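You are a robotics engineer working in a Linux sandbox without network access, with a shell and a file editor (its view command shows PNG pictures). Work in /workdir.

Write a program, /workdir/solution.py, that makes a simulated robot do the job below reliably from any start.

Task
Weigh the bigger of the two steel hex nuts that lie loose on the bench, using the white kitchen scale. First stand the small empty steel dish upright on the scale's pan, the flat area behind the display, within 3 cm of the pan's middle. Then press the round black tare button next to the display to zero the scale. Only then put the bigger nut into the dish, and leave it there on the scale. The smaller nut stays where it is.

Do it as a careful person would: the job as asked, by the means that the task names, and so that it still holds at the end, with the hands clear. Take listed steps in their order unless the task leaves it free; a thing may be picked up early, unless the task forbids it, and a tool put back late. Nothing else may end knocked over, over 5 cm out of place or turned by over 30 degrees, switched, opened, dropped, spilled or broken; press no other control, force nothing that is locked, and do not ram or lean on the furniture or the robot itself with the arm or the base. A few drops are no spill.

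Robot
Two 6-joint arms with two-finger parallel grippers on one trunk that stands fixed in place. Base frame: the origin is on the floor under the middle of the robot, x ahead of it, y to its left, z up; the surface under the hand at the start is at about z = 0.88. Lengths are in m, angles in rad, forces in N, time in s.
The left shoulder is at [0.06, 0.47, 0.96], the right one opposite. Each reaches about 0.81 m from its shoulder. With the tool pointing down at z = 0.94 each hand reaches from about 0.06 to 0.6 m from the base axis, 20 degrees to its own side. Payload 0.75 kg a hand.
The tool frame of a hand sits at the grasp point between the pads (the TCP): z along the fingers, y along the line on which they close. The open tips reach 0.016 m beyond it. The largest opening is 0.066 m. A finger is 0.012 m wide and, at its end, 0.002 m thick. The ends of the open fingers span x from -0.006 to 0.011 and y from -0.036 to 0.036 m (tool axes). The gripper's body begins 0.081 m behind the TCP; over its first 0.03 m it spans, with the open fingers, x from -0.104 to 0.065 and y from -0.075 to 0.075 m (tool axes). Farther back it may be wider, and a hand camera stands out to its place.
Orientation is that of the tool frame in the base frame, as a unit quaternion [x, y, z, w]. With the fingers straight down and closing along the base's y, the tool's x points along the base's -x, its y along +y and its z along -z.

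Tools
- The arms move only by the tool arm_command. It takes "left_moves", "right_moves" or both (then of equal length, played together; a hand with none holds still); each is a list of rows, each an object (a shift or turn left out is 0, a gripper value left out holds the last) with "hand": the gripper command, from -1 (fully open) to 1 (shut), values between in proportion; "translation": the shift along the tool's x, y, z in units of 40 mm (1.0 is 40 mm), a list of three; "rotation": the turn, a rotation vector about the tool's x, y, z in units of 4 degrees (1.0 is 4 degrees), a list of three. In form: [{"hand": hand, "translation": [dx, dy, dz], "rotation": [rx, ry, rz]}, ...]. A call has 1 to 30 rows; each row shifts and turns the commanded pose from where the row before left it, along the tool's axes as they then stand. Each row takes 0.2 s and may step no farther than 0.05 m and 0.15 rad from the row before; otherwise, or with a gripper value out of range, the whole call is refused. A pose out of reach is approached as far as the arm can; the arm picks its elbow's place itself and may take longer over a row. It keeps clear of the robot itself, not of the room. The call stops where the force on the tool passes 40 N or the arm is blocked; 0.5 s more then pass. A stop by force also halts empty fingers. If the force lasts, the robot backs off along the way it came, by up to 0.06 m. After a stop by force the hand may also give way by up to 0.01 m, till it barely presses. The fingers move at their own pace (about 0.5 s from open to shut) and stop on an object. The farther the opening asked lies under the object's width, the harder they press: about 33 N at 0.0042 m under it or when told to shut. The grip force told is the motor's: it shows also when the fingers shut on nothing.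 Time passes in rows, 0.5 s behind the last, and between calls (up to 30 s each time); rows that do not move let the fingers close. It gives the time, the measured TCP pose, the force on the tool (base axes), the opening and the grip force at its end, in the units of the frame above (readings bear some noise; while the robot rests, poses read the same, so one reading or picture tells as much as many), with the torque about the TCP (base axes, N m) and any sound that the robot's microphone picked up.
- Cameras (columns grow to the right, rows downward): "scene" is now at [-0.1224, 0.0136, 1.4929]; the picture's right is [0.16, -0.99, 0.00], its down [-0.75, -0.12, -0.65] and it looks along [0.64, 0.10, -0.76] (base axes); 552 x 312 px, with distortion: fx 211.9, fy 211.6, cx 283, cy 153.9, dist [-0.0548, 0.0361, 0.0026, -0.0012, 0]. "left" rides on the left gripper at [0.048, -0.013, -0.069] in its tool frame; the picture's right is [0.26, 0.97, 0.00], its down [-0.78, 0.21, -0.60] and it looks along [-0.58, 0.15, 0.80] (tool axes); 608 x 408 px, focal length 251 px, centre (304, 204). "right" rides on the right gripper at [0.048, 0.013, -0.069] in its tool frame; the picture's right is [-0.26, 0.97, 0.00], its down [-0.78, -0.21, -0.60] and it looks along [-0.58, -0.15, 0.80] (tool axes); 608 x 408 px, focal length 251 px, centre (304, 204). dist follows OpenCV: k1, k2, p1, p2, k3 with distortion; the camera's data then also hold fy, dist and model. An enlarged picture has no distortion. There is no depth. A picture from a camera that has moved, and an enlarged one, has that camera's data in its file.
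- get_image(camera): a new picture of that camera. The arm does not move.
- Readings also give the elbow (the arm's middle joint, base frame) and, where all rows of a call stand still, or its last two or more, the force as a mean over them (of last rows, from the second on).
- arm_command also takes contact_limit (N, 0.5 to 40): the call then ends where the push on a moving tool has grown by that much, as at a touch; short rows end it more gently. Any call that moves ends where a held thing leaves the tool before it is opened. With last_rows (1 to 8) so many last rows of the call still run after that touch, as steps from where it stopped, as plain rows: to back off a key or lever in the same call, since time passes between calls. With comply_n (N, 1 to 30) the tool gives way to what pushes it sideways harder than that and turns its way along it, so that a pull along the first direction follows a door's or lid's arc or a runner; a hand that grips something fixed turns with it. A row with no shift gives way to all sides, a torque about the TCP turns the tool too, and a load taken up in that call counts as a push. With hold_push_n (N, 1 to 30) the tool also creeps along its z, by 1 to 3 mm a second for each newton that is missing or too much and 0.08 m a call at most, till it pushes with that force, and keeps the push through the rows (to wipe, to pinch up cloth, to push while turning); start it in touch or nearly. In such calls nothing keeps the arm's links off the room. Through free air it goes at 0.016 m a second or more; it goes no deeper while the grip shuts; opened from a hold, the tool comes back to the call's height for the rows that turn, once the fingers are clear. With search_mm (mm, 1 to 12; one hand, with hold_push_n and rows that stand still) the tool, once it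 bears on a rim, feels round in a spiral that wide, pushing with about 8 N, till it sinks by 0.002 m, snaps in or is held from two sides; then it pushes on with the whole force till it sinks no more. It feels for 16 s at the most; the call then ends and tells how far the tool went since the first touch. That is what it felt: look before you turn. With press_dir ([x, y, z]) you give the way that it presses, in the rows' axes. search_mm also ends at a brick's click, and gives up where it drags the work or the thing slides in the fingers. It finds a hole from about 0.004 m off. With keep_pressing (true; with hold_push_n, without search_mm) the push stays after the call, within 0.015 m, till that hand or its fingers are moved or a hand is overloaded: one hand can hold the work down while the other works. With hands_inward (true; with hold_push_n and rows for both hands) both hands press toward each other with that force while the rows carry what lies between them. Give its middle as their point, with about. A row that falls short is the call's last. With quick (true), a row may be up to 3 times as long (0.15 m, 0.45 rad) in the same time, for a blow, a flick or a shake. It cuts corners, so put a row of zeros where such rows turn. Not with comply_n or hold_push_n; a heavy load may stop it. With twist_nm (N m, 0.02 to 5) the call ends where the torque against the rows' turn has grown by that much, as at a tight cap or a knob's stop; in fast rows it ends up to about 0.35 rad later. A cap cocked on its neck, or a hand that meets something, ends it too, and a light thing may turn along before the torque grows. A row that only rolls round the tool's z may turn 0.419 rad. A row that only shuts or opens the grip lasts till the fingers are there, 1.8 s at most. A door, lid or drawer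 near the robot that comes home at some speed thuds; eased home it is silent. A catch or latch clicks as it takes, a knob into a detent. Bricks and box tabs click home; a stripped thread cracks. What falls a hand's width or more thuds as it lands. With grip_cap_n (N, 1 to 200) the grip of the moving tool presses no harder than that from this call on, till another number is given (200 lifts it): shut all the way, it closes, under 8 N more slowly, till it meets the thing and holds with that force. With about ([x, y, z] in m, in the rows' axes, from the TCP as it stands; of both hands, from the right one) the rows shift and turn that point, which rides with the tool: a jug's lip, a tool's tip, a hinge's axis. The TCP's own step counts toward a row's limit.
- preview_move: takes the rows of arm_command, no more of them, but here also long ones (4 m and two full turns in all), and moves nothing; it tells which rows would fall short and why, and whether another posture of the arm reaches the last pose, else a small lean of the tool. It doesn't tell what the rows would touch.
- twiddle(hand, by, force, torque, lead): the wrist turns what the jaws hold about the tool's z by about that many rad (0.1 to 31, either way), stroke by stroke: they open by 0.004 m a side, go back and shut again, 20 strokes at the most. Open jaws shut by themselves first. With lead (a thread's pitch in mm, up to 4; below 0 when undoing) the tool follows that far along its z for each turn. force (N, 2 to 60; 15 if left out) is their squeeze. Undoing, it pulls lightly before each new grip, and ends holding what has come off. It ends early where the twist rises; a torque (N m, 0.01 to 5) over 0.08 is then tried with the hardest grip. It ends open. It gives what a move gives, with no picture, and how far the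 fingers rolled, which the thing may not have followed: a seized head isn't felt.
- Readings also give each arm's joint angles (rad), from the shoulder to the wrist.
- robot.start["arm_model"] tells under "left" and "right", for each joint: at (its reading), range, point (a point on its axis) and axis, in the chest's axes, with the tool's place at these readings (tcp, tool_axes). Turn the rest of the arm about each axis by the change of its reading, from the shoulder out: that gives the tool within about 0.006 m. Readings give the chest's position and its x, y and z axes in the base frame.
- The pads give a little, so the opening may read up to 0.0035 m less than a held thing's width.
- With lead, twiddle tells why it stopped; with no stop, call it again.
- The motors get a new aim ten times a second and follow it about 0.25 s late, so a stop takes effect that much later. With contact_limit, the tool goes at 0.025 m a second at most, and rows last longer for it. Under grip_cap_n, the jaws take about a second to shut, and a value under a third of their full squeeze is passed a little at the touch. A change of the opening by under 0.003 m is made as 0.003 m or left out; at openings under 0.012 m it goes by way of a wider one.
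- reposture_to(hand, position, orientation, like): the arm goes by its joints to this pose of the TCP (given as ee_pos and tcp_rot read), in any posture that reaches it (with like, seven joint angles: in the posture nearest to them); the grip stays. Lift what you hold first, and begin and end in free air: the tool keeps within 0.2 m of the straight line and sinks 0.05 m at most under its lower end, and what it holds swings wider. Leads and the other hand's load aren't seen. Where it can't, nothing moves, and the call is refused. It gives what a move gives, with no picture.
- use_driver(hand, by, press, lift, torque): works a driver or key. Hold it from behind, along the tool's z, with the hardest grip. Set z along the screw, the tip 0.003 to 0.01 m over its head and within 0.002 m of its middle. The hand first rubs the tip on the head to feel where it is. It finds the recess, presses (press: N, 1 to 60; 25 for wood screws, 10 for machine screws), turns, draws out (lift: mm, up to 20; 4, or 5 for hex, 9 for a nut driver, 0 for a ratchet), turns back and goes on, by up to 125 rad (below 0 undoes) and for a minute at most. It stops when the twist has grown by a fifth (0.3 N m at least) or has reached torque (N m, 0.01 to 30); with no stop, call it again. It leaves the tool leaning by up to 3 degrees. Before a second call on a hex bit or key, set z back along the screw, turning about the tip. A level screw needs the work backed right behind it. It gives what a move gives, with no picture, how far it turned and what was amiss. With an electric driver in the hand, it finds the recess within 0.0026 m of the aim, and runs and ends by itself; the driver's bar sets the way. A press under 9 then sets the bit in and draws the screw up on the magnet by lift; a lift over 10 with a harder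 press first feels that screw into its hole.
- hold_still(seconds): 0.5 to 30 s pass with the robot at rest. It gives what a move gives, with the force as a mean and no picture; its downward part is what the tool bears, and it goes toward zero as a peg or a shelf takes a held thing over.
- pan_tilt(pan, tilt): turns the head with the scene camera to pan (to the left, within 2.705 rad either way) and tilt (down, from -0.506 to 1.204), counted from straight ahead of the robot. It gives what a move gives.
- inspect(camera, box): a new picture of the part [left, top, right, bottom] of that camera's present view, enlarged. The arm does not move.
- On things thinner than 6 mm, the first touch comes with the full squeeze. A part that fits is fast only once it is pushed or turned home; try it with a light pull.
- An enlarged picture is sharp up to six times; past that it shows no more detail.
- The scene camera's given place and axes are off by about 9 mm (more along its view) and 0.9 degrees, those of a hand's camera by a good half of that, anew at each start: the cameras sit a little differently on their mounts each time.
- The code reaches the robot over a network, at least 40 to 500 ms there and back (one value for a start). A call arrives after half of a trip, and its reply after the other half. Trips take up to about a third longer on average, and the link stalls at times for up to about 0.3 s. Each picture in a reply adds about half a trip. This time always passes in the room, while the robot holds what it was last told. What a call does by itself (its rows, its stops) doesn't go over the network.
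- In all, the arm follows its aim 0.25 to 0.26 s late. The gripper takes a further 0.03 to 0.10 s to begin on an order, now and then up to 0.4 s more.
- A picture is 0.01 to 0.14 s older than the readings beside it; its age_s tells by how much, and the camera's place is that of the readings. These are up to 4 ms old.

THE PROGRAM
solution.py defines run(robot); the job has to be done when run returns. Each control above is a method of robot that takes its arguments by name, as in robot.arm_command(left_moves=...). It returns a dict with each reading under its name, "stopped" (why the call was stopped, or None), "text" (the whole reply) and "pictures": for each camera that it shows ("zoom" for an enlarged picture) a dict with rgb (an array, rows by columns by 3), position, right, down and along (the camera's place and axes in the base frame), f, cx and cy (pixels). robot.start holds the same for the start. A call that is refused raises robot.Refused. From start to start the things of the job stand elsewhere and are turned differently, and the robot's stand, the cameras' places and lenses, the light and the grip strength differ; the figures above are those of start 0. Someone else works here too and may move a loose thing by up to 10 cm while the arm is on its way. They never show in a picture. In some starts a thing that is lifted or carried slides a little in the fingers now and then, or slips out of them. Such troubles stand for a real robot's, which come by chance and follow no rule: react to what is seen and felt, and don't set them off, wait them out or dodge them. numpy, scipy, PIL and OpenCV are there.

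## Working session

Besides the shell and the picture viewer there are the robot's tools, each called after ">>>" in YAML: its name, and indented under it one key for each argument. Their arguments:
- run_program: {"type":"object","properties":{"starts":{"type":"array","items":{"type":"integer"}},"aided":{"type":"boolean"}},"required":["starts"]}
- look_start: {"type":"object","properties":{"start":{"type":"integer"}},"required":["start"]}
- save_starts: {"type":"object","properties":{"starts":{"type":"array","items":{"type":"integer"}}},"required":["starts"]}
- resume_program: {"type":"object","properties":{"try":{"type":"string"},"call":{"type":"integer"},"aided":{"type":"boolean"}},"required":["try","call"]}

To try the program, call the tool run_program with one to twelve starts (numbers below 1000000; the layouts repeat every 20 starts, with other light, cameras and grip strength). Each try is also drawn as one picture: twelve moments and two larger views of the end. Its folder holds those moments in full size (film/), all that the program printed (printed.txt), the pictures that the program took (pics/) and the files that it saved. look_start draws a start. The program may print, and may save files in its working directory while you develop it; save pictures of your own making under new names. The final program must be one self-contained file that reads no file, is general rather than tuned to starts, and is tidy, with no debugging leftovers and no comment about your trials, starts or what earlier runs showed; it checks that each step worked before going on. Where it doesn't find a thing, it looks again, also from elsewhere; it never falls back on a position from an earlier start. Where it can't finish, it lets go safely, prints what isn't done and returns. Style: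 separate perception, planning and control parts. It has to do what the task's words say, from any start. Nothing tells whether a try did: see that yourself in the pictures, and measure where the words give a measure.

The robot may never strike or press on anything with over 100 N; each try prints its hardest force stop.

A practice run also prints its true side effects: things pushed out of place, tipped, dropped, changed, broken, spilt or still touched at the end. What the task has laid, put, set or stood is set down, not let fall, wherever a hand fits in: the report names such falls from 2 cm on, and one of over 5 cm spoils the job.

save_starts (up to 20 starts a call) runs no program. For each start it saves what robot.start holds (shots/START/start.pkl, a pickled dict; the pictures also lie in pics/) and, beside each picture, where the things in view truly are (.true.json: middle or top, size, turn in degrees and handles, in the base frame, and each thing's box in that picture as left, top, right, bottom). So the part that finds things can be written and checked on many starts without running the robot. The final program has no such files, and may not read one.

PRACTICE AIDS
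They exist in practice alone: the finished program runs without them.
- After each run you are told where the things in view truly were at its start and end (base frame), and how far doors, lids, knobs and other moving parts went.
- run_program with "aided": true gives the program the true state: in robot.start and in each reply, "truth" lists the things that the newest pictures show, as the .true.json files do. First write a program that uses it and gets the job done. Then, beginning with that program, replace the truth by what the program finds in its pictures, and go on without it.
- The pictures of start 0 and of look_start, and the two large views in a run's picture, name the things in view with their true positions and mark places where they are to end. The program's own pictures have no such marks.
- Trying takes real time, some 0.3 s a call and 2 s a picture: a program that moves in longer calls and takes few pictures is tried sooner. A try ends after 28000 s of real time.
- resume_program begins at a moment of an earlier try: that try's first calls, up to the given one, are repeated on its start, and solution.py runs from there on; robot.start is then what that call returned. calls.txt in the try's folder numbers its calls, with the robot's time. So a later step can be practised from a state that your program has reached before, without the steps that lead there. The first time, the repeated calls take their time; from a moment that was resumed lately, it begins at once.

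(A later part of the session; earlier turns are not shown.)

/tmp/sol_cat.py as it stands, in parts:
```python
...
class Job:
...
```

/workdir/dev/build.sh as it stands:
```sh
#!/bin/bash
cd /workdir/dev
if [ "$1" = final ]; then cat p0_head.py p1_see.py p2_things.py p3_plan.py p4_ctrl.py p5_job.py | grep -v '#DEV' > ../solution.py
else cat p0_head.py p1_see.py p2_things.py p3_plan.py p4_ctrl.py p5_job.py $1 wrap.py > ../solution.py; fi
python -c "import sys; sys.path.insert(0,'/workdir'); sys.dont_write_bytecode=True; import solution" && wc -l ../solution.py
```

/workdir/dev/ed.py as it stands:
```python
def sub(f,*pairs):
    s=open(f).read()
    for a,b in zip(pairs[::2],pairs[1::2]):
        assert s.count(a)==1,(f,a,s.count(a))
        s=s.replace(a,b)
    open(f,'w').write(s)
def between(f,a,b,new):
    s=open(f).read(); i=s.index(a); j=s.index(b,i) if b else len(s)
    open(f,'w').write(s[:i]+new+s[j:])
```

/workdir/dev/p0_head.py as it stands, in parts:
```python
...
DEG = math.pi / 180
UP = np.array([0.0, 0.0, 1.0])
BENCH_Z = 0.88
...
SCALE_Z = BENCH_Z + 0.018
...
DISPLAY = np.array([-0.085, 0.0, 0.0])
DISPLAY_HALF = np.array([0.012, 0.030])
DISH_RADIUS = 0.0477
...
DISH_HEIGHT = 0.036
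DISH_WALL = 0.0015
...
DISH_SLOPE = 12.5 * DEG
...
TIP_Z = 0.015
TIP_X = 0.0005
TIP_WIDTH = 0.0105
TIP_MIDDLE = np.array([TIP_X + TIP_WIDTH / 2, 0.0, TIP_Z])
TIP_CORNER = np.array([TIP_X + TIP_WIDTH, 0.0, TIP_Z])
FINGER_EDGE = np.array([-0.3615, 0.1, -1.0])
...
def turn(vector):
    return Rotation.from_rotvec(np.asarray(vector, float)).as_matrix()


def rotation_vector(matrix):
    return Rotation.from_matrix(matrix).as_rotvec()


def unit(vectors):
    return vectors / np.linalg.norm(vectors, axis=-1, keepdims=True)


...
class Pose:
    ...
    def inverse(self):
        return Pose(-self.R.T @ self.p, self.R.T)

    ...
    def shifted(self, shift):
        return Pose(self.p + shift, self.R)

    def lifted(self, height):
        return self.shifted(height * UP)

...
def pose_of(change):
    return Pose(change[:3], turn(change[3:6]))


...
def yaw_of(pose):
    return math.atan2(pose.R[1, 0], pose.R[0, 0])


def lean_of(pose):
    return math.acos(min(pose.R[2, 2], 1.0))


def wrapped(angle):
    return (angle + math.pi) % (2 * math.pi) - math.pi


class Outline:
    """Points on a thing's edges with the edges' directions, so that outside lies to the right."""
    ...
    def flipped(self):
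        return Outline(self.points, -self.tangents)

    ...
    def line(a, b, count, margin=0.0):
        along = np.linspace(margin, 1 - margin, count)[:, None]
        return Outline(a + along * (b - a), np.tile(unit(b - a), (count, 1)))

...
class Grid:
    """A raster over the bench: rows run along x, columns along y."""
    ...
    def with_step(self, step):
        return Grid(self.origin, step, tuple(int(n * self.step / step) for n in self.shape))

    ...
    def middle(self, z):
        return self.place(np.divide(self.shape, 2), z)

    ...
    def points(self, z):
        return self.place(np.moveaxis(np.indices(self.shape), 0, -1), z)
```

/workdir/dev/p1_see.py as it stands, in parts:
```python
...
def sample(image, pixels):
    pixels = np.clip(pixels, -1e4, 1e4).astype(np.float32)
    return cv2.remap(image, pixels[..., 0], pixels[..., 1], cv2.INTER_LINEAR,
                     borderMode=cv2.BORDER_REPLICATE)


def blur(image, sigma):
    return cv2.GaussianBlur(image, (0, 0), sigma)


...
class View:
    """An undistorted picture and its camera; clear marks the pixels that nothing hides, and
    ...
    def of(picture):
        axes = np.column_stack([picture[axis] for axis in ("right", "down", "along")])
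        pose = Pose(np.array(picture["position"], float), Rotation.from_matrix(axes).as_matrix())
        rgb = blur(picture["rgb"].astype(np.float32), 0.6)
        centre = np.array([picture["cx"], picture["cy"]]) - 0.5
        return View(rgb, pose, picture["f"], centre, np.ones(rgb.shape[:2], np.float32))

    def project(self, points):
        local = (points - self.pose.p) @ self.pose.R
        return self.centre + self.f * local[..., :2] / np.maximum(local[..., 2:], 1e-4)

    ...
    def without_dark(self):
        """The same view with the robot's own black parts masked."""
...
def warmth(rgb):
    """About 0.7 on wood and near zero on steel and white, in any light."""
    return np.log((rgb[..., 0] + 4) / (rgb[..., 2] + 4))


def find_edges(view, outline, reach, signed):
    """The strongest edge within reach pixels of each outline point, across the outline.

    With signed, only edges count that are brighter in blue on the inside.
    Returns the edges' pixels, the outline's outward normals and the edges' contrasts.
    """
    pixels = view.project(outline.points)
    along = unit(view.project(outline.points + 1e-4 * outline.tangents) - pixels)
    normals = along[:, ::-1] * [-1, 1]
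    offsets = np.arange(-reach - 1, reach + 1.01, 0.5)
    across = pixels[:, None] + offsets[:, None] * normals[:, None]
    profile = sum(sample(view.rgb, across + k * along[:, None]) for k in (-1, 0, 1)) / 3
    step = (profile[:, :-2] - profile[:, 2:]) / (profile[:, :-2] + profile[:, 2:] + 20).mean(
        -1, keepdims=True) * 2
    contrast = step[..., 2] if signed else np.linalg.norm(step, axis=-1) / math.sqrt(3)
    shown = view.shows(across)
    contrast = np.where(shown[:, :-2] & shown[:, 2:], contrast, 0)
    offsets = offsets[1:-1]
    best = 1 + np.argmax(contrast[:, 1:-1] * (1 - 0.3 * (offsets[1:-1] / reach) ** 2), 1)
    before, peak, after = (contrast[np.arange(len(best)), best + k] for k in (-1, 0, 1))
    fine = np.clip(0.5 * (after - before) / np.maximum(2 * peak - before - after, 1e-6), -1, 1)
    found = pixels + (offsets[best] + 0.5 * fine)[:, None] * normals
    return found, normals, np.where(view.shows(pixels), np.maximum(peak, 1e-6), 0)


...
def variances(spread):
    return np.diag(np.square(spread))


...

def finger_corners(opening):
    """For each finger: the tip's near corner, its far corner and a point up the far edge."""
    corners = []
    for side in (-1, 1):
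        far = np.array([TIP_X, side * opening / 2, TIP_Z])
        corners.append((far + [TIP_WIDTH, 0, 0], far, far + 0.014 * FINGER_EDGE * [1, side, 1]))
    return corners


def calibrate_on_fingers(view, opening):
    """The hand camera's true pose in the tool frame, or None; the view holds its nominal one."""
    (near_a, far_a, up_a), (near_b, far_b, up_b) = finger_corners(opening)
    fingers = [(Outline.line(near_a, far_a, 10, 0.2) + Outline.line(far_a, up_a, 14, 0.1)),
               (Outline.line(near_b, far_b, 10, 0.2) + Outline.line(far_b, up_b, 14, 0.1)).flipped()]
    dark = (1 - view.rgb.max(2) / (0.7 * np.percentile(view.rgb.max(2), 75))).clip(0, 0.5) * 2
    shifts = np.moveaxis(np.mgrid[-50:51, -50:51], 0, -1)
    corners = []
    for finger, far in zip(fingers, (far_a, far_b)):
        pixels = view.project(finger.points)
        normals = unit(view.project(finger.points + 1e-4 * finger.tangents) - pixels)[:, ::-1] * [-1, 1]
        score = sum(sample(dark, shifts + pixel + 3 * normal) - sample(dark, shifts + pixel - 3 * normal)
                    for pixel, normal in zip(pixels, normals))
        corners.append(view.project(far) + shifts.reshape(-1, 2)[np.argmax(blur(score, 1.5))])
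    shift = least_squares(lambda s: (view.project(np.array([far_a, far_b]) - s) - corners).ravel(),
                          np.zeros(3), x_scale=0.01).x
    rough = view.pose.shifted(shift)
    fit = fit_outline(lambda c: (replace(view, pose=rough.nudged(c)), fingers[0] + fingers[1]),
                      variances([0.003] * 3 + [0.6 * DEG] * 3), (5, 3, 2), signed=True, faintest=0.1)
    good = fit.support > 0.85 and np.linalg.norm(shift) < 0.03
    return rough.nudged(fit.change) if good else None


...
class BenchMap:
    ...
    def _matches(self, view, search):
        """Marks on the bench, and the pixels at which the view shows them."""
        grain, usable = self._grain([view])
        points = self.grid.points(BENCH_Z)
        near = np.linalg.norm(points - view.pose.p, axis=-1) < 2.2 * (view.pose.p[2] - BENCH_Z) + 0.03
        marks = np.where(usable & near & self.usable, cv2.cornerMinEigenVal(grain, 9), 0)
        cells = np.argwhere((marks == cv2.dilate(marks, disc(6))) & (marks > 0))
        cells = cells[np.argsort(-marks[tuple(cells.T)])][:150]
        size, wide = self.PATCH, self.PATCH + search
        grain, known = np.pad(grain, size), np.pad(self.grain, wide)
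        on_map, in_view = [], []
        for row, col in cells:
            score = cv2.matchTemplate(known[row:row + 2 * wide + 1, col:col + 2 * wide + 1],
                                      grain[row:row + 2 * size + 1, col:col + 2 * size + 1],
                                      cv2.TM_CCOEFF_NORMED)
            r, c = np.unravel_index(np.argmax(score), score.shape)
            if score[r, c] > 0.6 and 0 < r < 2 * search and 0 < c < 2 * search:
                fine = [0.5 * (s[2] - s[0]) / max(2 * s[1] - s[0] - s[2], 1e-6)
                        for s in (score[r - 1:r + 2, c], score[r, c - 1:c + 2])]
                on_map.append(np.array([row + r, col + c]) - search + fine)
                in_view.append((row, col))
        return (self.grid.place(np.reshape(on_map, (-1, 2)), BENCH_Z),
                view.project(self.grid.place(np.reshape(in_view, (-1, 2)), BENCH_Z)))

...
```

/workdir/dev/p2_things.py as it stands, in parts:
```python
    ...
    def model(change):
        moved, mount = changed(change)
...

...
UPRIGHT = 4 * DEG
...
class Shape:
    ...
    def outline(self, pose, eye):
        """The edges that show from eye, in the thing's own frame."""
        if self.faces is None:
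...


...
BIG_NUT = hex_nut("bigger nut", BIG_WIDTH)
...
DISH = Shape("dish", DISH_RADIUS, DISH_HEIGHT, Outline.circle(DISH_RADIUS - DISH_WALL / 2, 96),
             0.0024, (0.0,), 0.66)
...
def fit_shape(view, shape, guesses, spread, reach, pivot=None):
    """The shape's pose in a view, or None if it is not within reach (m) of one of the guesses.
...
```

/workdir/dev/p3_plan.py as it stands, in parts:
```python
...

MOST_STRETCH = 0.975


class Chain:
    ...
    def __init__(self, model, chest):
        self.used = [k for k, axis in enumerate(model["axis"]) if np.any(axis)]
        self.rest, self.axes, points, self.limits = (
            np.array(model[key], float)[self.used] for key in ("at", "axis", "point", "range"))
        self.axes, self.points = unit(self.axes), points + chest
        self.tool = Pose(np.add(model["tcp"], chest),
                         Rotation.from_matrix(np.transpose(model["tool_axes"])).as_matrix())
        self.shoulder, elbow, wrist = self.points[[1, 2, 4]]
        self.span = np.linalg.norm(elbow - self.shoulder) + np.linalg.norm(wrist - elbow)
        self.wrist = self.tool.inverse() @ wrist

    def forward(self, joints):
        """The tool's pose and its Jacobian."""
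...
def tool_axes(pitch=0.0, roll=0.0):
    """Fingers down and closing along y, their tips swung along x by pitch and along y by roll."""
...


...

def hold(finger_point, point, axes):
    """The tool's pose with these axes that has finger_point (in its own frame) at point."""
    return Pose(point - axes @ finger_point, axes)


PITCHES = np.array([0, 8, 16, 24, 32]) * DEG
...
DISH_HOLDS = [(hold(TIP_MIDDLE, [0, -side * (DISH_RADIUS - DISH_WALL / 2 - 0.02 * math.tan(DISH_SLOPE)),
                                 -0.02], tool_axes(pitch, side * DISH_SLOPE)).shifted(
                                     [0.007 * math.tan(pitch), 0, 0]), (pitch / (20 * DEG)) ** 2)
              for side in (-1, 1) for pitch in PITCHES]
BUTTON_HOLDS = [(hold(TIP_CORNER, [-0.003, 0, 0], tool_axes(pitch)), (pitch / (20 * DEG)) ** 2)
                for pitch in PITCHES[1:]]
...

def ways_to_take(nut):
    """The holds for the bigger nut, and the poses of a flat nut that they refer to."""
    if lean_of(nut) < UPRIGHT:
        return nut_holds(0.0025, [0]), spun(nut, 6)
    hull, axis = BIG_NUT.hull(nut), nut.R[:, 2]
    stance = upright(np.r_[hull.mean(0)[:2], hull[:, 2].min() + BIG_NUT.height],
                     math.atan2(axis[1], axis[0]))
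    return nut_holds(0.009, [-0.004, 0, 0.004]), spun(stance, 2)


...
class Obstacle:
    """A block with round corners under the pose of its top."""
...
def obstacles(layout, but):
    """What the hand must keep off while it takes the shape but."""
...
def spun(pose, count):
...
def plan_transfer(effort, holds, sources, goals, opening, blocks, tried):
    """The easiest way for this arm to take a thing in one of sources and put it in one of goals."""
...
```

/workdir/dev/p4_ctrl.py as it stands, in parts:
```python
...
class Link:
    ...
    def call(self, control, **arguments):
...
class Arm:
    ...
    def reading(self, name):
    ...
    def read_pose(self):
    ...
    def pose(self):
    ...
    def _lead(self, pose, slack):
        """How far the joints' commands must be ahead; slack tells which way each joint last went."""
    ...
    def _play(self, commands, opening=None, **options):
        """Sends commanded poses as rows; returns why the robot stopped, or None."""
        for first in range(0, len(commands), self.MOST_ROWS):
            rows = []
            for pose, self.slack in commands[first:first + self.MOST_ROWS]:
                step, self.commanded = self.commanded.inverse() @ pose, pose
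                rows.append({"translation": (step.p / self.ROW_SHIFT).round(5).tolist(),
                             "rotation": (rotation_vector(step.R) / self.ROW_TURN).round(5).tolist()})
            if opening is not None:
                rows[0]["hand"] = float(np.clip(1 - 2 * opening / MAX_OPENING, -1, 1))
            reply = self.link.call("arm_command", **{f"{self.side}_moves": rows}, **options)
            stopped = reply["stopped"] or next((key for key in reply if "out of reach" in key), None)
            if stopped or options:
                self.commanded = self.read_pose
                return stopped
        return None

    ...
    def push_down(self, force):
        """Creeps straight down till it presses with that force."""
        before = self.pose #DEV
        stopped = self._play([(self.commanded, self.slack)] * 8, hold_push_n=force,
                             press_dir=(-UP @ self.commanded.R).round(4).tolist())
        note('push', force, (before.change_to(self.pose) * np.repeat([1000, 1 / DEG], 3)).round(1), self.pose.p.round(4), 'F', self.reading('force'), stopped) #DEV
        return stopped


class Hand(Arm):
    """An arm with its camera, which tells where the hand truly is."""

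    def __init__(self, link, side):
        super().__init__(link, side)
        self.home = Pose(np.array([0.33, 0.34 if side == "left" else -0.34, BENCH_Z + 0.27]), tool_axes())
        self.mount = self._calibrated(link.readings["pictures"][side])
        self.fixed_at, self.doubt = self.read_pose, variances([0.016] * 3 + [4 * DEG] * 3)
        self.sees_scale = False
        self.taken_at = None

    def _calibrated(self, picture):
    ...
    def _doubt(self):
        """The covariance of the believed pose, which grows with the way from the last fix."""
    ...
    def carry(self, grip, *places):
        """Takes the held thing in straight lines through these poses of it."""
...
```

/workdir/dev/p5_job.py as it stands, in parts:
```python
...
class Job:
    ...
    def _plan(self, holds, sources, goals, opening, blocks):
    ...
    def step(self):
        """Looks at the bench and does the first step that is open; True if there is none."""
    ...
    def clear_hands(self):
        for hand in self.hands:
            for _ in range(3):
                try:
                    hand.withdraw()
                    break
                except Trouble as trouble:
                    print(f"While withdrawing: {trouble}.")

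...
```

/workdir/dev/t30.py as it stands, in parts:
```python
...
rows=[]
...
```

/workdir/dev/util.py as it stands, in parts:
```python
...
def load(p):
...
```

>>> run_program:
  starts: [3,16,10]
  aided: true

```text
start 3: the program ran to its end; ended at 142 s after 94 calls; force stops 0; side effects: none; picture: runs/021_start3/film.png
truly, at the start (base frame, m): grit dish middle [0.365, -0.18, 0.898], turned 73.0 degrees; kitchen scale pan top [0.358, 0.06, 0.898], turned -90.0 degrees; kitchen scale tare button middle [0.254, 0.005, 0.899], slid to -0.0 (shut 0.0, open 0.002); m-sixteen hex nut middle [0.377, 0.182, 0.886], turned -129.0 degrees; kitchen scale middle [0.34, 0.06, 0.889], turned -90.0 degrees; right wire nail middle [0.51, 0.155, 0.926], slid to 0.0 (shut 0.0, open 0.016); m-ten hex nut middle [0.36, 0.31, 0.884], turned -90.0 degrees; left wire nail middle [0.51, 0.225, 0.926], slid to 0.0 (shut 0.0, open 0.016); nailed rail middle [0.51, 0.19, 0.897], turned -90.0 degrees; plywood feeder base middle [0.52, -0.21, 0.886], turned -87.0 degrees; mesh vent frame middle [0.545, -0.01, 0.889], turned -92.0 degrees; beech peg middle [0.59, 0.19, 0.926], slid to 0.0 (shut 0.0, open 0.014); pegged joint middle [0.59, 0.19, 0.9], turned -90.0 degrees; screwed cleat middle [0.51, 0.36, 0.897], turned -90.0 degrees; beech makers plaque middle [0.51, -0.37, 0.887], turned -93.0 degrees
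truly, at the end (base frame, m): grit dish middle [0.358, 0.062, 0.916], turned 61.0 degrees; kitchen scale pan top [0.358, 0.06, 0.898], turned -90.0 degrees; kitchen scale tare button middle [0.254, 0.005, 0.899], slid to -0.0 (shut 0.0, open 0.002); m-sixteen hex nut middle [0.356, 0.05, 0.918], turned -150.0 degrees; m-ten hex nut middle [0.36, 0.31, 0.884], turned -90.0 degrees; screwed cleat middle [0.51, 0.36, 0.897], turned -90.0 degrees; beech makers plaque middle [0.51, -0.37, 0.887], turned -93.0 degrees; right wire nail middle [0.51, 0.155, 0.926], slid to 0.0 (shut 0.0, open 0.016); nailed rail middle [0.51, 0.19, 0.897], turned -90.0 degrees; plywood feeder base middle [0.52, -0.21, 0.886], turned -87.0 degrees; old batten middle [0.585, 0.36, 0.897], turned -90.0 degrees; kitchen scale middle [0.34, 0.06, 0.889], turned -90.0 degrees; rough ramp board middle [0.33, -0.62, 0.889], turned 0.0 degrees; pegged joint middle [0.59, 0.19, 0.9], turned -90.0 degrees; rough spare door middle [0.535, 0.56, 0.886], turned -88.0 degrees; oak sample middle [0.56, -0.54, 0.892], turned 0.0 degrees
truly, parts that move: kitchen scale tare button slides from 0 (shut) to 2 (open) mm: -0 at the start, -0 to 2 on the way, -0 at the end; right wire nail slides from 0 (shut) to 16 (open) mm: 0 at the start, 0 to 0 on the way, 0 at the end; left wire nail slides from 0 (shut) to 16 (open) mm: 0 at the start, 0 to 0 on the way, 0 at the end; beech peg slides from 0 (shut) to 14 (open) mm: 0 at the start, 0 to 0 on the way, 0 at the end; right wood screw slides from 0 (shut) to 18 (open) mm: -0 at the start, -0 to -0 on the way, -0 at the end; left wood screw slides from 0 (shut) to 18 (open) mm: -0 at the start, -0 to -0 on the way, -0 at the end; glue gun switch turns from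 0 (shut) to 60 (open) degrees: -0 at the start, -0 to -0 on the way, -0 at the end; glue gun trigger slides from 0 (shut) to 14 (open) mm: -0 at the start, -0 to -0 on the way, -0 at the end
nut [ 0.038  0.122 -0.005] 0
  let go at [-0.023  0.089  0.015]
nut [-0.021  0.108 -0.003] 90
Done: the bigger nut lies in the dish on the tared scale.

start 16: the program ran to its end; ended at 188 s after 149 calls; force stops 0; side effects: none; picture: runs/021_start16/film.png
truly, at the start (base frame, m): grit dish middle [0.358, -0.19, 0.898], turned -60.0 degrees; kitchen scale pan top [0.408, 0.11, 0.898], turned -90.0 degrees; kitchen scale tare button middle [0.304, 0.055, 0.899], slid to -0.0 (shut 0.0, open 0.002); m-sixteen hex nut middle [0.29, 0.327, 0.886], turned -79.0 degrees; kitchen scale middle [0.39, 0.11, 0.889], turned -90.0 degrees; right wire nail middle [0.56, 0.205, 0.926], slid to 0.0 (shut 0.0, open 0.016); m-ten hex nut middle [0.41, 0.36, 0.884], turned -90.0 degrees; nailed rail middle [0.56, 0.24, 0.897], turned -90.0 degrees; plywood feeder base middle [0.57, -0.16, 0.886], turned -87.0 degrees; beech peg middle [0.64, 0.24, 0.926], slid to 0.0 (shut 0.0, open 0.014); mesh vent frame middle [0.595, 0.04, 0.889], turned -92.0 degrees; pegged joint middle [0.64, 0.24, 0.9], turned -90.0 degrees; screwed cleat middle [0.56, 0.41, 0.897], turned -90.0 degrees; beech makers plaque middle [0.56, -0.32, 0.887], turned -93.0 degrees
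truly, at the end (base frame, m): grit dish middle [0.406, 0.11, 0.916], turned -71.0 degrees; kitchen scale pan top [0.408, 0.11, 0.898], turned -90.0 degrees; kitchen scale tare button middle [0.304, 0.055, 0.899], slid to -0.0 (shut 0.0, open 0.002); m-sixteen hex nut middle [0.408, 0.108, 0.917], turned -151.0 degrees; m-ten hex nut middle [0.41, 0.36, 0.884], turned -90.0 degrees; rough ramp board middle [0.38, -0.57, 0.889], turned 0.0 degrees; right wire nail middle [0.56, 0.205, 0.926], slid to 0.0 (shut 0.0, open 0.016); screwed cleat middle [0.56, 0.41, 0.897], turned -90.0 degrees; kitchen scale middle [0.39, 0.11, 0.889], turned -90.0 degrees; beech makers plaque middle [0.56, -0.32, 0.887], turned -93.0 degrees; nailed rail middle [0.56, 0.24, 0.897], turned -90.0 degrees; old batten middle [0.635, 0.41, 0.897], turned -90.0 degrees; plywood feeder base middle [0.57, -0.16, 0.886], turned -87.0 degrees; oak sample middle [0.61, -0.49, 0.892], turned 0.0 degrees; pegged joint middle [0.64, 0.24, 0.9], turned -90.0 degrees; ash sample middle [0.61, -0.57, 0.892], turned 0.0 degrees
truly, parts that move: kitchen scale tare button slides from 0 (shut) to 2 (open) mm: -0 at the start, -0 to 2 on the way, -0 at the end; right wire nail slides from 0 (shut) to 16 (open) mm: 0 at the start, 0 to 0 on the way, 0 at the end; beech peg slides from 0 (shut) to 14 (open) mm: 0 at the start, 0 to 0 on the way, 0 at the end; right wood screw slides from 0 (shut) to 18 (open) mm: -0 at the start, -0 to -0 on the way, -0 at the end; left wood screw slides from 0 (shut) to 18 (open) mm: -0 at the start, -0 to -0 on the way, -0 at the end; left wire nail slides from 0 (shut) to 16 (open) mm: 0 at the start, 0 to 0 on the way, 0 at the end; glue gun switch turns from 0 (shut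) to 60 (open) degrees: -0 at the start, -0 to -0 on the way, -0 at the end; top right bench drawer slides from 0 (shut) to 421 (open) mm: 0 at the start, 0 to 0 on the way, 0 at the end
nut [-0.099  0.218 -0.005] 0
  let go at [-0.056  0.092  0.014]
nut [-0.118  0.108 -0.003] 90
Looking again: the left arm was stopped (stopped in row 6 (left hand): the held thing left the tool; the commanded pose is now the measured one).
nut [-0.115  0.145 -0.005] 0
  let go at [0.038 0.09  0.016]
nut [ 0.039  0.098 -0.002] 90
Looking again: the left arm was stopped (stopped in row 5 (left hand): the held thing left the tool; the commanded pose is now the measured one).
nut [ 0.002  0.114 -0.002] 90
Done: the bigger nut lies in the dish on the tared scale.

start 10: the program ran to its end; ended at 192 s after 114 calls; force stops 0; side effects: none; picture: runs/021_start10/film.png
truly, at the start (base frame, m): grit dish middle [0.33, -0.192, 0.898], turned -113.0 degrees; kitchen scale pan top [0.358, 0.06, 0.898], turned -90.0 degrees; kitchen scale tare button middle [0.254, 0.005, 0.899], slid to -0.0 (shut 0.0, open 0.002); m-sixteen hex nut middle [0.401, 0.336, 0.886], turned 101.0 degrees; kitchen scale middle [0.34, 0.06, 0.889], turned -90.0 degrees; m-ten hex nut middle [0.36, 0.31, 0.884], turned -90.0 degrees; plywood feeder base middle [0.52, -0.21, 0.886], turned -87.0 degrees; nailed rail middle [0.51, 0.19, 0.897], turned -90.0 degrees; mesh vent frame middle [0.545, -0.01, 0.889], turned -92.0 degrees; beech peg middle [0.59, 0.19, 0.926], slid to 0.0 (shut 0.0, open 0.014); pegged joint middle [0.59, 0.19, 0.9], turned -90.0 degrees; beech makers plaque middle [0.51, -0.37, 0.887], turned -93.0 degrees; screwed cleat middle [0.51, 0.36, 0.897], turned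 -90.0 degrees
truly, at the end (base frame, m): grit dish middle [0.36, 0.058, 0.916], turned -124.0 degrees; kitchen scale pan top [0.358, 0.06, 0.898], turned -90.0 degrees; kitchen scale tare button middle [0.254, 0.005, 0.899], slid to -0.0 (shut 0.0, open 0.002); m-sixteen hex nut middle [0.362, 0.047, 0.917], turned 30.0 degrees; m-ten hex nut middle [0.36, 0.31, 0.884], turned -90.0 degrees; screwed cleat middle [0.51, 0.36, 0.897], turned -90.0 degrees; beech makers plaque middle [0.51, -0.37, 0.887], turned -93.0 degrees; right wire nail middle [0.51, 0.155, 0.926], slid to 0.0 (shut 0.0, open 0.016); nailed rail middle [0.51, 0.19, 0.897], turned -90.0 degrees; plywood feeder base middle [0.52, -0.21, 0.886], turned -87.0 degrees; old batten middle [0.585, 0.36, 0.897], turned -90.0 degrees; rough spare door middle [0.535, 0.56, 0.886], turned -88.0 degrees; pegged joint middle [0.59, 0.19, 0.9], turned -90.0 degrees; rough ramp board middle [0.33, -0.62, 0.889], turned 0.0 degrees; kitchen scale middle [0.34, 0.06, 0.889], turned -90.0 degrees; oak sample middle [0.56, -0.54, 0.892], turned 0.0 degrees
truly, parts that move: kitchen scale tare button slides from 0 (shut) to 2 (open) mm: -0 at the start, -0 to 2 on the way, -0 at the end; beech peg slides from 0 (shut) to 14 (open) mm: 0 at the start, 0 to 0 on the way, 0 at the end; right wood screw slides from 0 (shut) to 18 (open) mm: -0 at the start, -0 to -0 on the way, -0 at the end; left wire nail slides from 0 (shut) to 16 (open) mm: 0 at the start, 0 to 0 on the way, 0 at the end; right wire nail slides from 0 (shut) to 16 (open) mm: 0 at the start, 0 to 0 on the way, 0 at the end; left wood screw slides from 0 (shut) to 18 (open) mm: -0 at the start, -0 to -0 on the way, -0 at the end; glue gun switch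 turns from 0 (shut) to 60 (open) degrees: -0 at the start, -0 to -0 on the way, -0 at the end; staple gun lever turns from 0 (shut) to 20 (open) degrees: -0 at the start, -0 to -0 on the way, -0 at the end
Looking again: the dish is no longer where it was.
nut [ 0.062  0.277 -0.005] 0
  let go at [0.035 0.091 0.014]
nut [ 0.005  0.103 -0.003] 91
Done: the bigger nut lies in the dish on the tared scale.
```

```bash
cd /workdir/dev && sed -n 92,100p ../runs/019_start18/calls.txt | cut -c1-100; python - <<'E'
from util import *
L=load('../runs/019_start18')
print([(n,L[n][1]['call']) for n in range(92,100)])
E
cat > x_res.py <<'E'

# ---- experiment: rebuild the job's memory from an earlier try's log, then go on with the live robot
def run(robot):
    import sys; sys.path.insert(0,'/workdir/dev')
    from util import load
    L=load('/workdir/runs/'+RUN)
    class Switch:
        Refused=robot.Refused; start=L[0][1]; n=0
        def __getattr__(s,name):
            def g(**k):
                s.n+=1
                if s.n>UPTO: return getattr(robot,name)(**k)
                assert L[s.n][1]['call']==name,(s.n,name)
                return {a:b for a,b in L[s.n][1].items() if a not in('args','call','draw')}
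            return g
    sw=Switch(); job=Job(sw)
    place=Job.place_nut
    def skip(self,layout):
        Job.place_nut=place
        while sw.n<UPTO:
            sw.n+=1; self.hands[0].link.readings.update({a:b for a,b in L[sw.n][1].items() if a not in('args','call','draw')})
        for h in self.hands: h.commanded=h.read_pose
    if RUN.endswith('18'): Job.place_nut=skip
    job.run()
RUN,UPTO='019_start18',96
E
./build.sh x_res.py
```

```text
92 117.2 s arm_command
93 122.5 s arm_command
94 123.7 s arm_command
95 126.4 s arm_command
96 129.1 s arm_command
97 129.2 s inspect
98 129.4 s inspect
99 129.7 s inspect
100 129.9 s inspect
[(92, 'arm_command'), (93, 'arm_command'), (94, 'arm_command'), (95, 'arm_command'), (96, 'arm_command'), (97, 'inspect'), (98, 'inspect'), (99, 'inspect')]
1542 ../solution.py
```

>>> resume_program:
  try: "019_start18"
  call: 96
  aided: true

```text
start 18: the program ran to its end; ended at 183 s after 32 calls; force stops 0; side effects: none; picture: runs/022_start18/film.png
truly, at the start (base frame, m): grit dish middle [0.314, -0.214, 0.898], turned 59.0 degrees; kitchen scale pan top [0.408, 0.06, 0.898], turned -90.0 degrees; kitchen scale tare button middle [0.304, 0.005, 0.899], slid to -0.0 (shut 0.0, open 0.002); m-sixteen hex nut middle [0.326, 0.335, 0.886], turned 142.0 degrees; kitchen scale middle [0.39, 0.06, 0.889], turned -90.0 degrees; m-ten hex nut middle [0.41, 0.31, 0.884], turned -90.0 degrees; right wire nail middle [0.56, 0.155, 0.926], slid to 0.0 (shut 0.0, open 0.016); nailed rail middle [0.56, 0.19, 0.897], turned -90.0 degrees; plywood feeder base middle [0.57, -0.21, 0.886], turned -87.0 degrees; right wood screw middle [0.56, 0.32, 0.925], slid to -0.0 (shut 0.0, open 0.018); mesh vent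 frame middle [0.595, -0.01, 0.889], turned -92.0 degrees; beech peg middle [0.64, 0.19, 0.926], slid to 0.0 (shut 0.0, open 0.014); beech makers plaque middle [0.56, -0.37, 0.887], turned -93.0 degrees; screwed cleat middle [0.56, 0.36, 0.897], turned -90.0 degrees; pegged joint middle [0.64, 0.19, 0.9], turned -90.0 degrees
truly, at the end (base frame, m): grit dish middle [0.407, 0.061, 0.916], turned 61.0 degrees; kitchen scale pan top [0.408, 0.06, 0.898], turned -90.0 degrees; kitchen scale tare button middle [0.304, 0.005, 0.899], slid to -0.0 (shut 0.0, open 0.002); m-sixteen hex nut middle [0.41, 0.055, 0.908], turned -92.0 degrees; screwed cleat middle [0.56, 0.36, 0.897], turned -90.0 degrees; beech makers plaque middle [0.56, -0.37, 0.887], turned -93.0 degrees; nailed rail middle [0.56, 0.19, 0.897], turned -90.0 degrees; plywood feeder base middle [0.57, -0.21, 0.886], turned -87.0 degrees; rough ramp board middle [0.38, -0.62, 0.889], turned 0.0 degrees; kitchen scale middle [0.39, 0.06, 0.889], turned -90.0 degrees; old batten middle [0.635, 0.36, 0.897], turned -90.0 degrees; rough spare door middle [0.585, 0.56, 0.886], turned -88.0 degrees; pegged joint middle [0.64, 0.19, 0.9], turned -90.0 degrees; oak sample middle [0.61, -0.54, 0.892], turned 0.0 degrees; glue gun switch middle [0.704, -0.26, 0.921], turned to -0.0 degrees (shut 0.0, open 60.0)
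truly, parts that move: kitchen scale tare button slides from 0 (shut) to 2 (open) mm: -0 at the start, -0 to 2 on the way, -0 at the end; right wire nail slides from 0 (shut) to 16 (open) mm: 0 at the start, 0 to 0 on the way, 0 at the end; right wood screw slides from 0 (shut) to 18 (open) mm: -0 at the start, -0 to -0 on the way, -0 at the end; beech peg slides from 0 (shut) to 14 (open) mm: 0 at the start, 0 to 0 on the way, 0 at the end; left wood screw slides from 0 (shut) to 18 (open) mm: -0 at the start, -0 to -0 on the way, -0 at the end; top right bench drawer slides from 0 (shut) to 421 (open) mm: 0 at the start, 0 to 0 on the way, 0 at the end; glue gun switch turns from 0 (shut) to 60 (open) degrees: -0 at the start, -0 to -0 on the way, -0 at the end; staple gun lever turns from 0 (shut) to 20 (open) degrees: -0 at the start, -0 to -0 on the way, -0 at the end
Done: the bigger nut lies in the dish on the tared scale.
```

```bash
cd /workdir/dev && ./build.sh final && awk 'length>100{print FILENAME":"FNR": "length": "$0}' p?_*.py | grep -v '#DEV' | cut -c1-170; python - <<'E'
import re,collections
s=open('../solution.py').read()
c=collections.Counter(re.findall(r'[A-Za-z_]\w*',s))
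names=set(re.findall(r'^\s*(?:def|class) (\w+)',s,re.M))|set(re.findall(r'\b([A-Z][A-Z_]{2,})\b',s))|set(re.findall(r'self\.(\w+)',s))
print([n for n in names if c[n]<2])
E
python -m pyflakes ../solution.py 2>&1 | head
```

```text
1465 ../solution.py
p0_head.py:182: 105:         return Grid(self.origin, step, (int((x - self.origin[0]) / step), self.with_step(step).shape[1]))
p1_see.py:165: 101:                (Outline.line(near_b, far_b, 10, 0.2) + Outline.line(far_b, up_b, 14, 0.1)).flipped()]
p1_see.py:171: 104:         normals = unit(view.project(finger.points + 1e-4 * finger.tangents) - pixels)[:, ::-1] * [-1, 1]
p1_see.py:172: 105:         score = sum(sample(dark, shifts + pixel + 3 * normal) - sample(dark, shifts + pixel - 3 * normal)
p1_see.py:179: 101:                       variances([0.003] * 3 + [0.6 * DEG] * 3), (5, 3, 2), signed=True, faintest=0.1)
p1_see.py:227: 102:         near = np.linalg.norm(points - view.pose.p, axis=-1) < 2.2 * (view.pose.p[2] - BENCH_Z) + 0.03
p2_things.py:19: 106:     white = shown & (warmth(image) < 0.3) & (image[..., 2] > 0.72 * np.percentile(image[shown][:, 2], 97))
p2_things.py:50: 102:     """The view with its camera's pose corrected by the scale's outline, or None if it isn't there."""
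p2_things.py:224: 101:     guesses = [pads @ pose_of(np.array([0, 0, slide, 0, swing * DEG, 0])) @ pads.inverse() @ expected
p2_things.py:226: 104:     return fit_shape(view, DISH, guesses, [0.003, 0.001, 0.004, 3 * DEG, 6 * DEG, 3 * DEG], 0.004, pads)
p2_things.py:261: 103:     return [pose for score, pose in sorted(places, key=lambda place: -place[0])[:count] if score > 0.4]
p2_things.py:265: 101:     """Rough poses of the shape on the scale, on the bench or across the scale's edge, best first."""
p2_things.py:280: 106:     display = np.all(np.abs(scale.inverse() @ grid.points(SCALE_Z) - DISPLAY)[..., :2] < DISPLAY_HALF, -1)
p2_things.py:313: 101:         stands = lean_of(self.dish) < UPRIGHT and abs(self.dish.p[2] - DISH_HEIGHT - SCALE_Z) < 0.006
p3_plan.py:25: 107:         for axis, point, R in zip(self.axes, self.points, turn(self.axes * (joints - self.rest)[:, None])):
p3_plan.py:86: 104: DISH_HOLDS = [(hold(TIP_MIDDLE, [0, -side * (DISH_RADIUS - DISH_WALL / 2 - 0.02 * math.tan(DISH_SLOPE)),
p3_plan.py:174: 105:     turns = wrapped(np.subtract.outer(*([yaw_of(pose) for pose in poses] for poses in (sources, goals))))
p4_ctrl.py:23: 104:         return self.call("inspect", camera=camera, box=[int(round(v)) for v in box])["pictures"]["zoom"]
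p4_ctrl.py:69: 101:         """How far the joints' commands must be ahead; slack tells which way each joint last went."""
p4_ctrl.py:88: 103:                 commands.append((self.chain.forward(joints + lag + self._lead(pose, slack))[0], slack))
p4_ctrl.py:99: 102:                              "rotation": (rotation_vector(step.R) / self.ROW_TURN).round(5).tolist()})
p4_ctrl.py:103: 101:             stopped = reply["stopped"] or next((key for key in reply if "out of reach" in key), None)
p4_ctrl.py:147: 106:         self.home = Pose(np.array([0.33, 0.34 if side == "left" else -0.34, BENCH_Z + 0.27]), tool_axes())
p4_ctrl.py:155: 107:         return calibrate_on_fingers(replace(view, pose=self.read_pose.inverse() @ view.pose), self.opening)
p4_ctrl.py:172: 105:         view = replace(View.of(picture), pose=self.pose @ self.mount, doubt=self._doubt()).without_dark()
p5_job.py:110: 103:         plans = [(plan_transfer(hand.effort, holds, sources, goals, opening, blocks, self.tried), hand)
p5_job.py:147: 107:         plan, hand = self._plan(DISH_HOLDS, spun(layout.dish, 24), goals, opening, obstacles(layout, DISH))
p5_job.py:161: 117:         plan, hand = self._plan(BUTTON_HOLDS, places, places, 0.0, [Obstacle(layout.dish, np.zeros(2), DISH_RADIUS)])
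p5_job.py:189: 101:         hand.carry(plan.grip, gate.lifted(high).shifted(-0.015 * unit(away)), plan.goal.lifted(high))
['__len__', 'CC_STAT_LEFT', 'limits', 'MORPH_ELLIPSE', 'INTER_LINEAR', 'BORDER_CONSTANT', 'RETR_EXTERNAL', '__matmul__', 'TM_CCOEFF_NORMED', '__add__', 'CHAIN_APPROX_NONE', 'BORDER_REPLICATE']
python3.13: No module named pyflakes
```

```bash
cd /workdir/dev && cat > e9.py <<'E'
from ed import *
sub('p0_head.py',
"""        return Grid(self.origin, step, (int((x - self.origin[0]) / step), self.with_step(step).shape[1]))
""","""        rows = int((x - self.origin[0]) / step)
        return Grid(self.origin, step, (rows, self.with_step(step).shape[1]))
""")
sub('p1_see.py',
"""def find_edges(view, outline, reach, signed):""",
'''def in_picture(view, outline):
    """The pixels of an outline's points, and its directions and outward normals there."""
    pixels = view.project(outline.points)
    along = unit(view.project(outline.points + 1e-4 * outline.tangents) - pixels)
    return pixels, along, along[:, ::-1] * [-1, 1]


def find_edges(view, outline, reach, signed):''',
'''    """
    pixels = view.project(outline.points)
    along = unit(view.project(outline.points + 1e-4 * outline.tangents) - pixels)
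    normals = along[:, ::-1] * [-1, 1]
''','''    """
    pixels, along, normals = in_picture(view, outline)
''',
"""    (near_a, far_a, up_a), (near_b, far_b, up_b) = finger_corners(opening)
    fingers = [(Outline.line(near_a, far_a, 10, 0.2) + Outline.line(far_a, up_a, 14, 0.1)),
               (Outline.line(near_b, far_b, 10, 0.2) + Outline.line(far_b, up_b, 14, 0.1)).flipped()]
""","""    tips, fingers = finger_outlines(opening)
""",
"""    for finger, far in zip(fingers, (far_a, far_b)):
        pixels = view.project(finger.points)
        normals = unit(view.project(finger.points + 1e-4 * finger.tangents) - pixels)[:, ::-1] * [-1, 1]
        score = sum(sample(dark, shifts + pixel + 3 * normal) - sample(dark, shifts + pixel - 3 * normal)
                    for pixel, normal in zip(pixels, normals))
        corners.append(view.project(far) + shifts.reshape(-1, 2)[np.argmax(blur(score, 1.5))])
    shift = least_squares(lambda s: (view.project(np.array([far_a, far_b]) - s) - corners).ravel(),
""","""    for finger, tip in zip(fingers, tips):
        pixels, _, normals = in_picture(view, finger)
        score = sum(sample(dark, shifts + outside) - sample(dark, shifts + inside)
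                    for outside, inside in zip(pixels + 3 * normals, pixels - 3 * normals))
        corners.append(view.project(tip) + shifts.reshape(-1, 2)[np.argmax(blur(score, 1.5))])
    shift = least_squares(lambda s: (view.project(tips - s) - corners).ravel(),
""",
"""                      variances([0.003] * 3 + [0.6 * DEG] * 3), (5, 3, 2), signed=True, faintest=0.1)
""","""                      variances([0.003] * 3 + [0.6 * DEG] * 3), (5, 3, 2),
                      signed=True, faintest=0.1)
""",
"""        points = self.grid.points(BENCH_Z)
        near = np.linalg.norm(points - view.pose.p, axis=-1) < 2.2 * (view.pose.p[2] - BENCH_Z) + 0.03
""","""        distances = np.linalg.norm(self.grid.points(BENCH_Z) - view.pose.p, axis=-1)
        near = distances < 2.2 * (view.pose.p[2] - BENCH_Z) + 0.03
""")
between('p1_see.py','def finger_corners','def calibrate_on_fingers','''def finger_outlines(opening):
    """The far corners of the two fingertips, and the edges that meet there."""
    tips, outlines = np.array([[TIP_X, side * opening / 2, TIP_Z] for side in (-1, 1)]), []
    for side, tip in zip((-1, 1), tips):
        edges = (Outline.line(tip + [TIP_WIDTH, 0, 0], tip, 10, 0.2)
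                 + Outline.line(tip, tip + 0.014 * FINGER_EDGE * [1, side, 1], 14, 0.1))
        outlines.append(edges if side < 0 else edges.flipped())
    return tips, outlines


''')
sub('p2_things.py',
"""    white = shown & (warmth(image) < 0.3) & (image[..., 2] > 0.72 * np.percentile(image[shown][:, 2], 97))
""","""    bright = image[..., 2] > 0.72 * np.percentile(image[shown][:, 2], 97)
    white = shown & bright & (warmth(image) < 0.3)
""",
"""by the scale's outline, or None if it isn't there.""","""by the scale's outline, or None.""",
"""    guesses = [pads @ pose_of(np.array([0, 0, slide, 0, swing * DEG, 0])) @ pads.inverse() @ expected
               for slide in (0, 0.005, 0.01) for swing in (0, -10, 10)]
    return fit_shape(view, DISH, guesses, [0.003, 0.001, 0.004, 3 * DEG, 6 * DEG, 3 * DEG], 0.004, pads)
""","""    guesses = [pads @ Pose(slide * UP, turn([0, swing * DEG, 0])) @ pads.inverse() @ expected
               for slide in (0, 0.005, 0.01) for swing in (0, -10, 10)]
    spread = [0.003, 0.001, 0.004, 3 * DEG, 6 * DEG, 3 * DEG]
    return fit_shape(view, DISH, guesses, spread, 0.004, pads)
""",
"""    return [pose for score, pose in sorted(places, key=lambda place: -place[0])[:count] if score > 0.4]
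""","""    ranked = sorted(places, key=lambda place: -place[0])
    return [pose for score, pose in ranked[:count] if score > 0.4]
""",
"on the bench or across the scale's edge, best first.","on the bench or across its edge, best first.",
"Rough poses of the shape on the scale, on the bench or across its edge, best first.","Rough poses of the shape on the bench, on the scale or across its edge, best first.",
"""    display = np.all(np.abs(scale.inverse() @ grid.points(SCALE_Z) - DISPLAY)[..., :2] < DISPLAY_HALF, -1)
""","""    from_display = np.abs(scale.inverse() @ grid.points(SCALE_Z) - DISPLAY)[..., :2]
    display = np.all(from_display < DISPLAY_HALF, -1)
""",
"""        stands = lean_of(self.dish) < UPRIGHT and abs(self.dish.p[2] - DISH_HEIGHT - SCALE_Z) < 0.006
""","""        foot = self.dish.p[2] - DISH_HEIGHT
        stands = lean_of(self.dish) < UPRIGHT and abs(foot - SCALE_Z) < 0.006
""")
sub('p3_plan.py',
"""        self.rest, self.axes, points, self.limits = (
            np.array(model[key], float)[self.used] for key in ("at", "axis", "point", "range"))
        self.axes, self.points = unit(self.axes), points + chest
""","""        self.rest, axes, points = (np.array(model[key], float)[self.used]
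                                   for key in ("at", "axis", "point"))
        self.axes, self.points = unit(axes), points + chest
""",
"""        for axis, point, R in zip(self.axes, self.points, turn(self.axes * (joints - self.rest)[:, None])):
""","""        turns = turn(self.axes * (joints - self.rest)[:, None])
        for axis, point, R in zip(self.axes, self.points, turns):
""",
"""    turns = wrapped(np.subtract.outer(*([yaw_of(pose) for pose in poses] for poses in (sources, goals))))
""","""    turns = wrapped(np.subtract.outer(list(map(yaw_of, sources)), list(map(yaw_of, goals))))
""")
between('p3_plan.py','def hold(finger_point','def ways_to_take','''def holds_at(finger_point, point, pitches=PITCHES, roll=0.0, lead=0.0):
    """Poses of the tool in a thing's frame that have finger_point (in its own frame) at point,
    each with its cost. Pitched fingers are moved ahead, so that they are over the point at the
    height lead."""
    holds = []
    for pitch in pitches:
        axes, ahead = tool_axes(pitch, roll), np.array([lead * math.tan(pitch), 0, 0])
        holds.append((Pose(point + ahead - axes @ finger_point, axes), (pitch / (20 * DEG)) ** 2))
    return holds


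def dish_holds(depth=0.02):
    """The fingers pinch the sloping wall, this far under the rim."""
    wall = DISH_RADIUS - DISH_WALL / 2 - depth * math.tan(DISH_SLOPE)
    return [hold for side in (-1, 1) for hold in holds_at(
        TIP_MIDDLE, [0, -side * wall, -depth], roll=side * DISH_SLOPE, lead=0.007)]


def button_holds():
    return holds_at(TIP_CORNER, [-0.003, 0, 0], PITCHES[1:])


def nut_holds(tip_height, offsets):
    """The fingertips are this far over the nut's underside, and this far off its middle."""
    return [(tool, cost + (offset / 0.003) ** 2) for offset in offsets for tool, cost in holds_at(
        TIP_CORNER, [offset - TIP_WIDTH / 2, 0, tip_height - BIG_NUT.height], lead=0.005)]


''')
sub('p3_plan.py',"MOST_STRETCH = 0.975\n","MOST_STRETCH = 0.975\nPITCHES = np.array([0, 8, 16, 24, 32]) * DEG\n")
sub('p4_ctrl.py',
"""        return self.call("inspect", camera=camera, box=[int(round(v)) for v in box])["pictures"]["zoom"]
""","""        box = [int(round(edge)) for edge in box]
        return self.call("inspect", camera=camera, box=box)["pictures"]["zoom"]
""",
"How far the joints' commands must be ahead; slack tells which way each joint last went.","How far the joints' commands must be ahead; slack tells which way each last went.",
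"""                commands.append((self.chain.forward(joints + lag + self._lead(pose, slack))[0], slack))
""","""                command, _ = self.chain.forward(joints + lag + self._lead(pose, slack))
                commands.append((command, slack))
""",
"""                rows.append({"translation": (step.p / self.ROW_SHIFT).round(5).tolist(),
                             "rotation": (rotation_vector(step.R) / self.ROW_TURN).round(5).tolist()})
""","""                shift, spin = step.p / self.ROW_SHIFT, rotation_vector(step.R) / self.ROW_TURN
                rows.append({"translation": shift.round(5).tolist(),
                             "rotation": spin.round(5).tolist()})
""",
"""            stopped = reply["stopped"] or next((key for key in reply if "out of reach" in key), None)
""","""            fell_short = [key for key in reply if "out of reach" in key]
            stopped = reply["stopped"] or next(iter(fell_short), None)
""",
"""        self.home = Pose(np.array([0.33, 0.34 if side == "left" else -0.34, BENCH_Z + 0.27]), tool_axes())
""","""        self.home = Pose(self.HOME * [1, 1 if side == "left" else -1, 1], tool_axes())
""",
'''which tells where the hand truly is."""
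''','''which tells where the hand truly is."""
    HOME = np.array([0.33, 0.34, BENCH_Z + 0.27])
''',
"""        return calibrate_on_fingers(replace(view, pose=self.read_pose.inverse() @ view.pose), self.opening)
""","""        on_tool = replace(view, pose=self.read_pose.inverse() @ view.pose)
        return calibrate_on_fingers(on_tool, self.opening)
""",
"""        view = replace(View.of(picture), pose=self.pose @ self.mount, doubt=self._doubt()).without_dark()
""","""        view = View.of(picture).without_dark()
        view = replace(view, pose=self.pose @ self.mount, doubt=self._doubt())
""",
"""        stopped = self._play([(self.commanded, self.slack)] * 8, hold_push_n=force,
                             press_dir=(-UP @ self.commanded.R).round(4).tolist())
""","""        stopped = self._play([(self.commanded, self.slack)] * 8, hold_push_n=force,
                             press_dir=(-UP @ self.commanded.R).round(4).tolist())
""",
"""self.reading('force'), stopped) #DEV
        return stopped
""","""self.reading('force'), stopped) #DEV
        if stopped:
            print(f"The {self.side} hand stopped pressing ({stopped}).")
""")
sub('p5_job.py',
"""        plans = [(plan_transfer(hand.effort, holds, sources, goals, opening, blocks, self.tried), hand)
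                 for hand in self.hands]
        plan, hand = min(plans, key=lambda pair: pair[0].cost)
""","""        plans = [plan_transfer(hand.effort, holds, sources, goals, opening, blocks, self.tried)
                 for hand in self.hands]
        plan, hand = min(zip(plans, self.hands), key=lambda pair: pair[0].cost)
""",
"""        plan, hand = self._plan(DISH_HOLDS, spun(layout.dish, 24), goals, opening, obstacles(layout, DISH))
""","""        plan, hand = self._plan(dish_holds(), spun(layout.dish, 24), goals, opening,
                                obstacles(layout, DISH))
""",
"""        plan, hand = self._plan(BUTTON_HOLDS, places, places, 0.0, [Obstacle(layout.dish, np.zeros(2), DISH_RADIUS)])
""","""        plan, hand = self._plan(button_holds(), places, places, 0.0,
                                [Obstacle(layout.dish, np.zeros(2), DISH_RADIUS)])
""",
"""        hand.carry(plan.grip, gate.lifted(high).shifted(-0.015 * unit(away)), plan.goal.lifted(high))
""","""        before_rim = gate.shifted(-0.015 * unit(away))
        hand.carry(plan.grip, before_rim.lifted(high), plan.goal.lifted(high))
""",
"""            except Trouble as trouble:
                print(f"Looking again""","""            except (Trouble, np.linalg.LinAlgError, cv2.error) as trouble:
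                print(f"Looking again""")
E
python e9.py && ./build.sh final && awk 'length>100{print FILENAME":"FNR": "length": "$0}' ../solution.py; grep -h "push" ../runs/0{14,15,16,18,19,20,21}_*/notes.txt | awk '{print $NF}' | sort | uniq -c; grep -h "LAYOUT" ../runs/0{14,15,16,18,19,20,21}_*/notes.txt | grep -o "zero [A-Za-z]*" | sort | uniq -c; python t23.py 016_start14 | grep -E "plan|LAYOUT|diverged|Done" | cut -c1-150;  grep -E "plan" ../runs/016_start14/notes.txt
```

```text
1492 ../solution.py
    113 None
     85 zero False
    130 zero True
[12] LAYOUT scale [0.3774 0.0662 0.898 ] zero True dish [ 0.3147 -0.1644  0.9161] inf nut [0.2758 0.3315 0.8935] small [0.396 0.317 0.888]
[12] plan right 2.37 yaws 30 15 z [ 0.41  0.2  -0.89]
[34] LAYOUT scale [0.3774 0.0663 0.898 ] zero False dish [0.3984 0.0693 0.9339] 0.0042 nut [0.2758 0.3315 0.8935] small [0.396 0.317 0.888]
[34] plan left 0.16 yaws -60 -60 z [ 0.14  0.   -0.99]
[49] LAYOUT scale [0.3773 0.0663 0.898 ] zero True dish [0.3984 0.0692 0.9339] 0.0041 nut [0.2758 0.3315 0.8934] small [0.396 0.317 0.888]
[49] plan left 0.3 yaws -12 -30 z [ 0.14  0.   -0.99]
[72] LAYOUT scale [0.3773 0.0663 0.898 ] zero False dish [0.3984 0.0692 0.9339] 0.0041 nut [0.3995 0.0666 0.9153] small [0.396 0.317 0.888]
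Done: the bigger nut lies in the dish on the tared scale.
[12 6s] plan right 2.37 yaws 30 15 z [ 0.41  0.2  -0.89]
[34 34s] plan left 0.16 yaws -60 -60 z [ 0.14  0.   -0.99]
[49 54s] plan left 0.3 yaws -12 -30 z [ 0.14  0.   -0.99]
```

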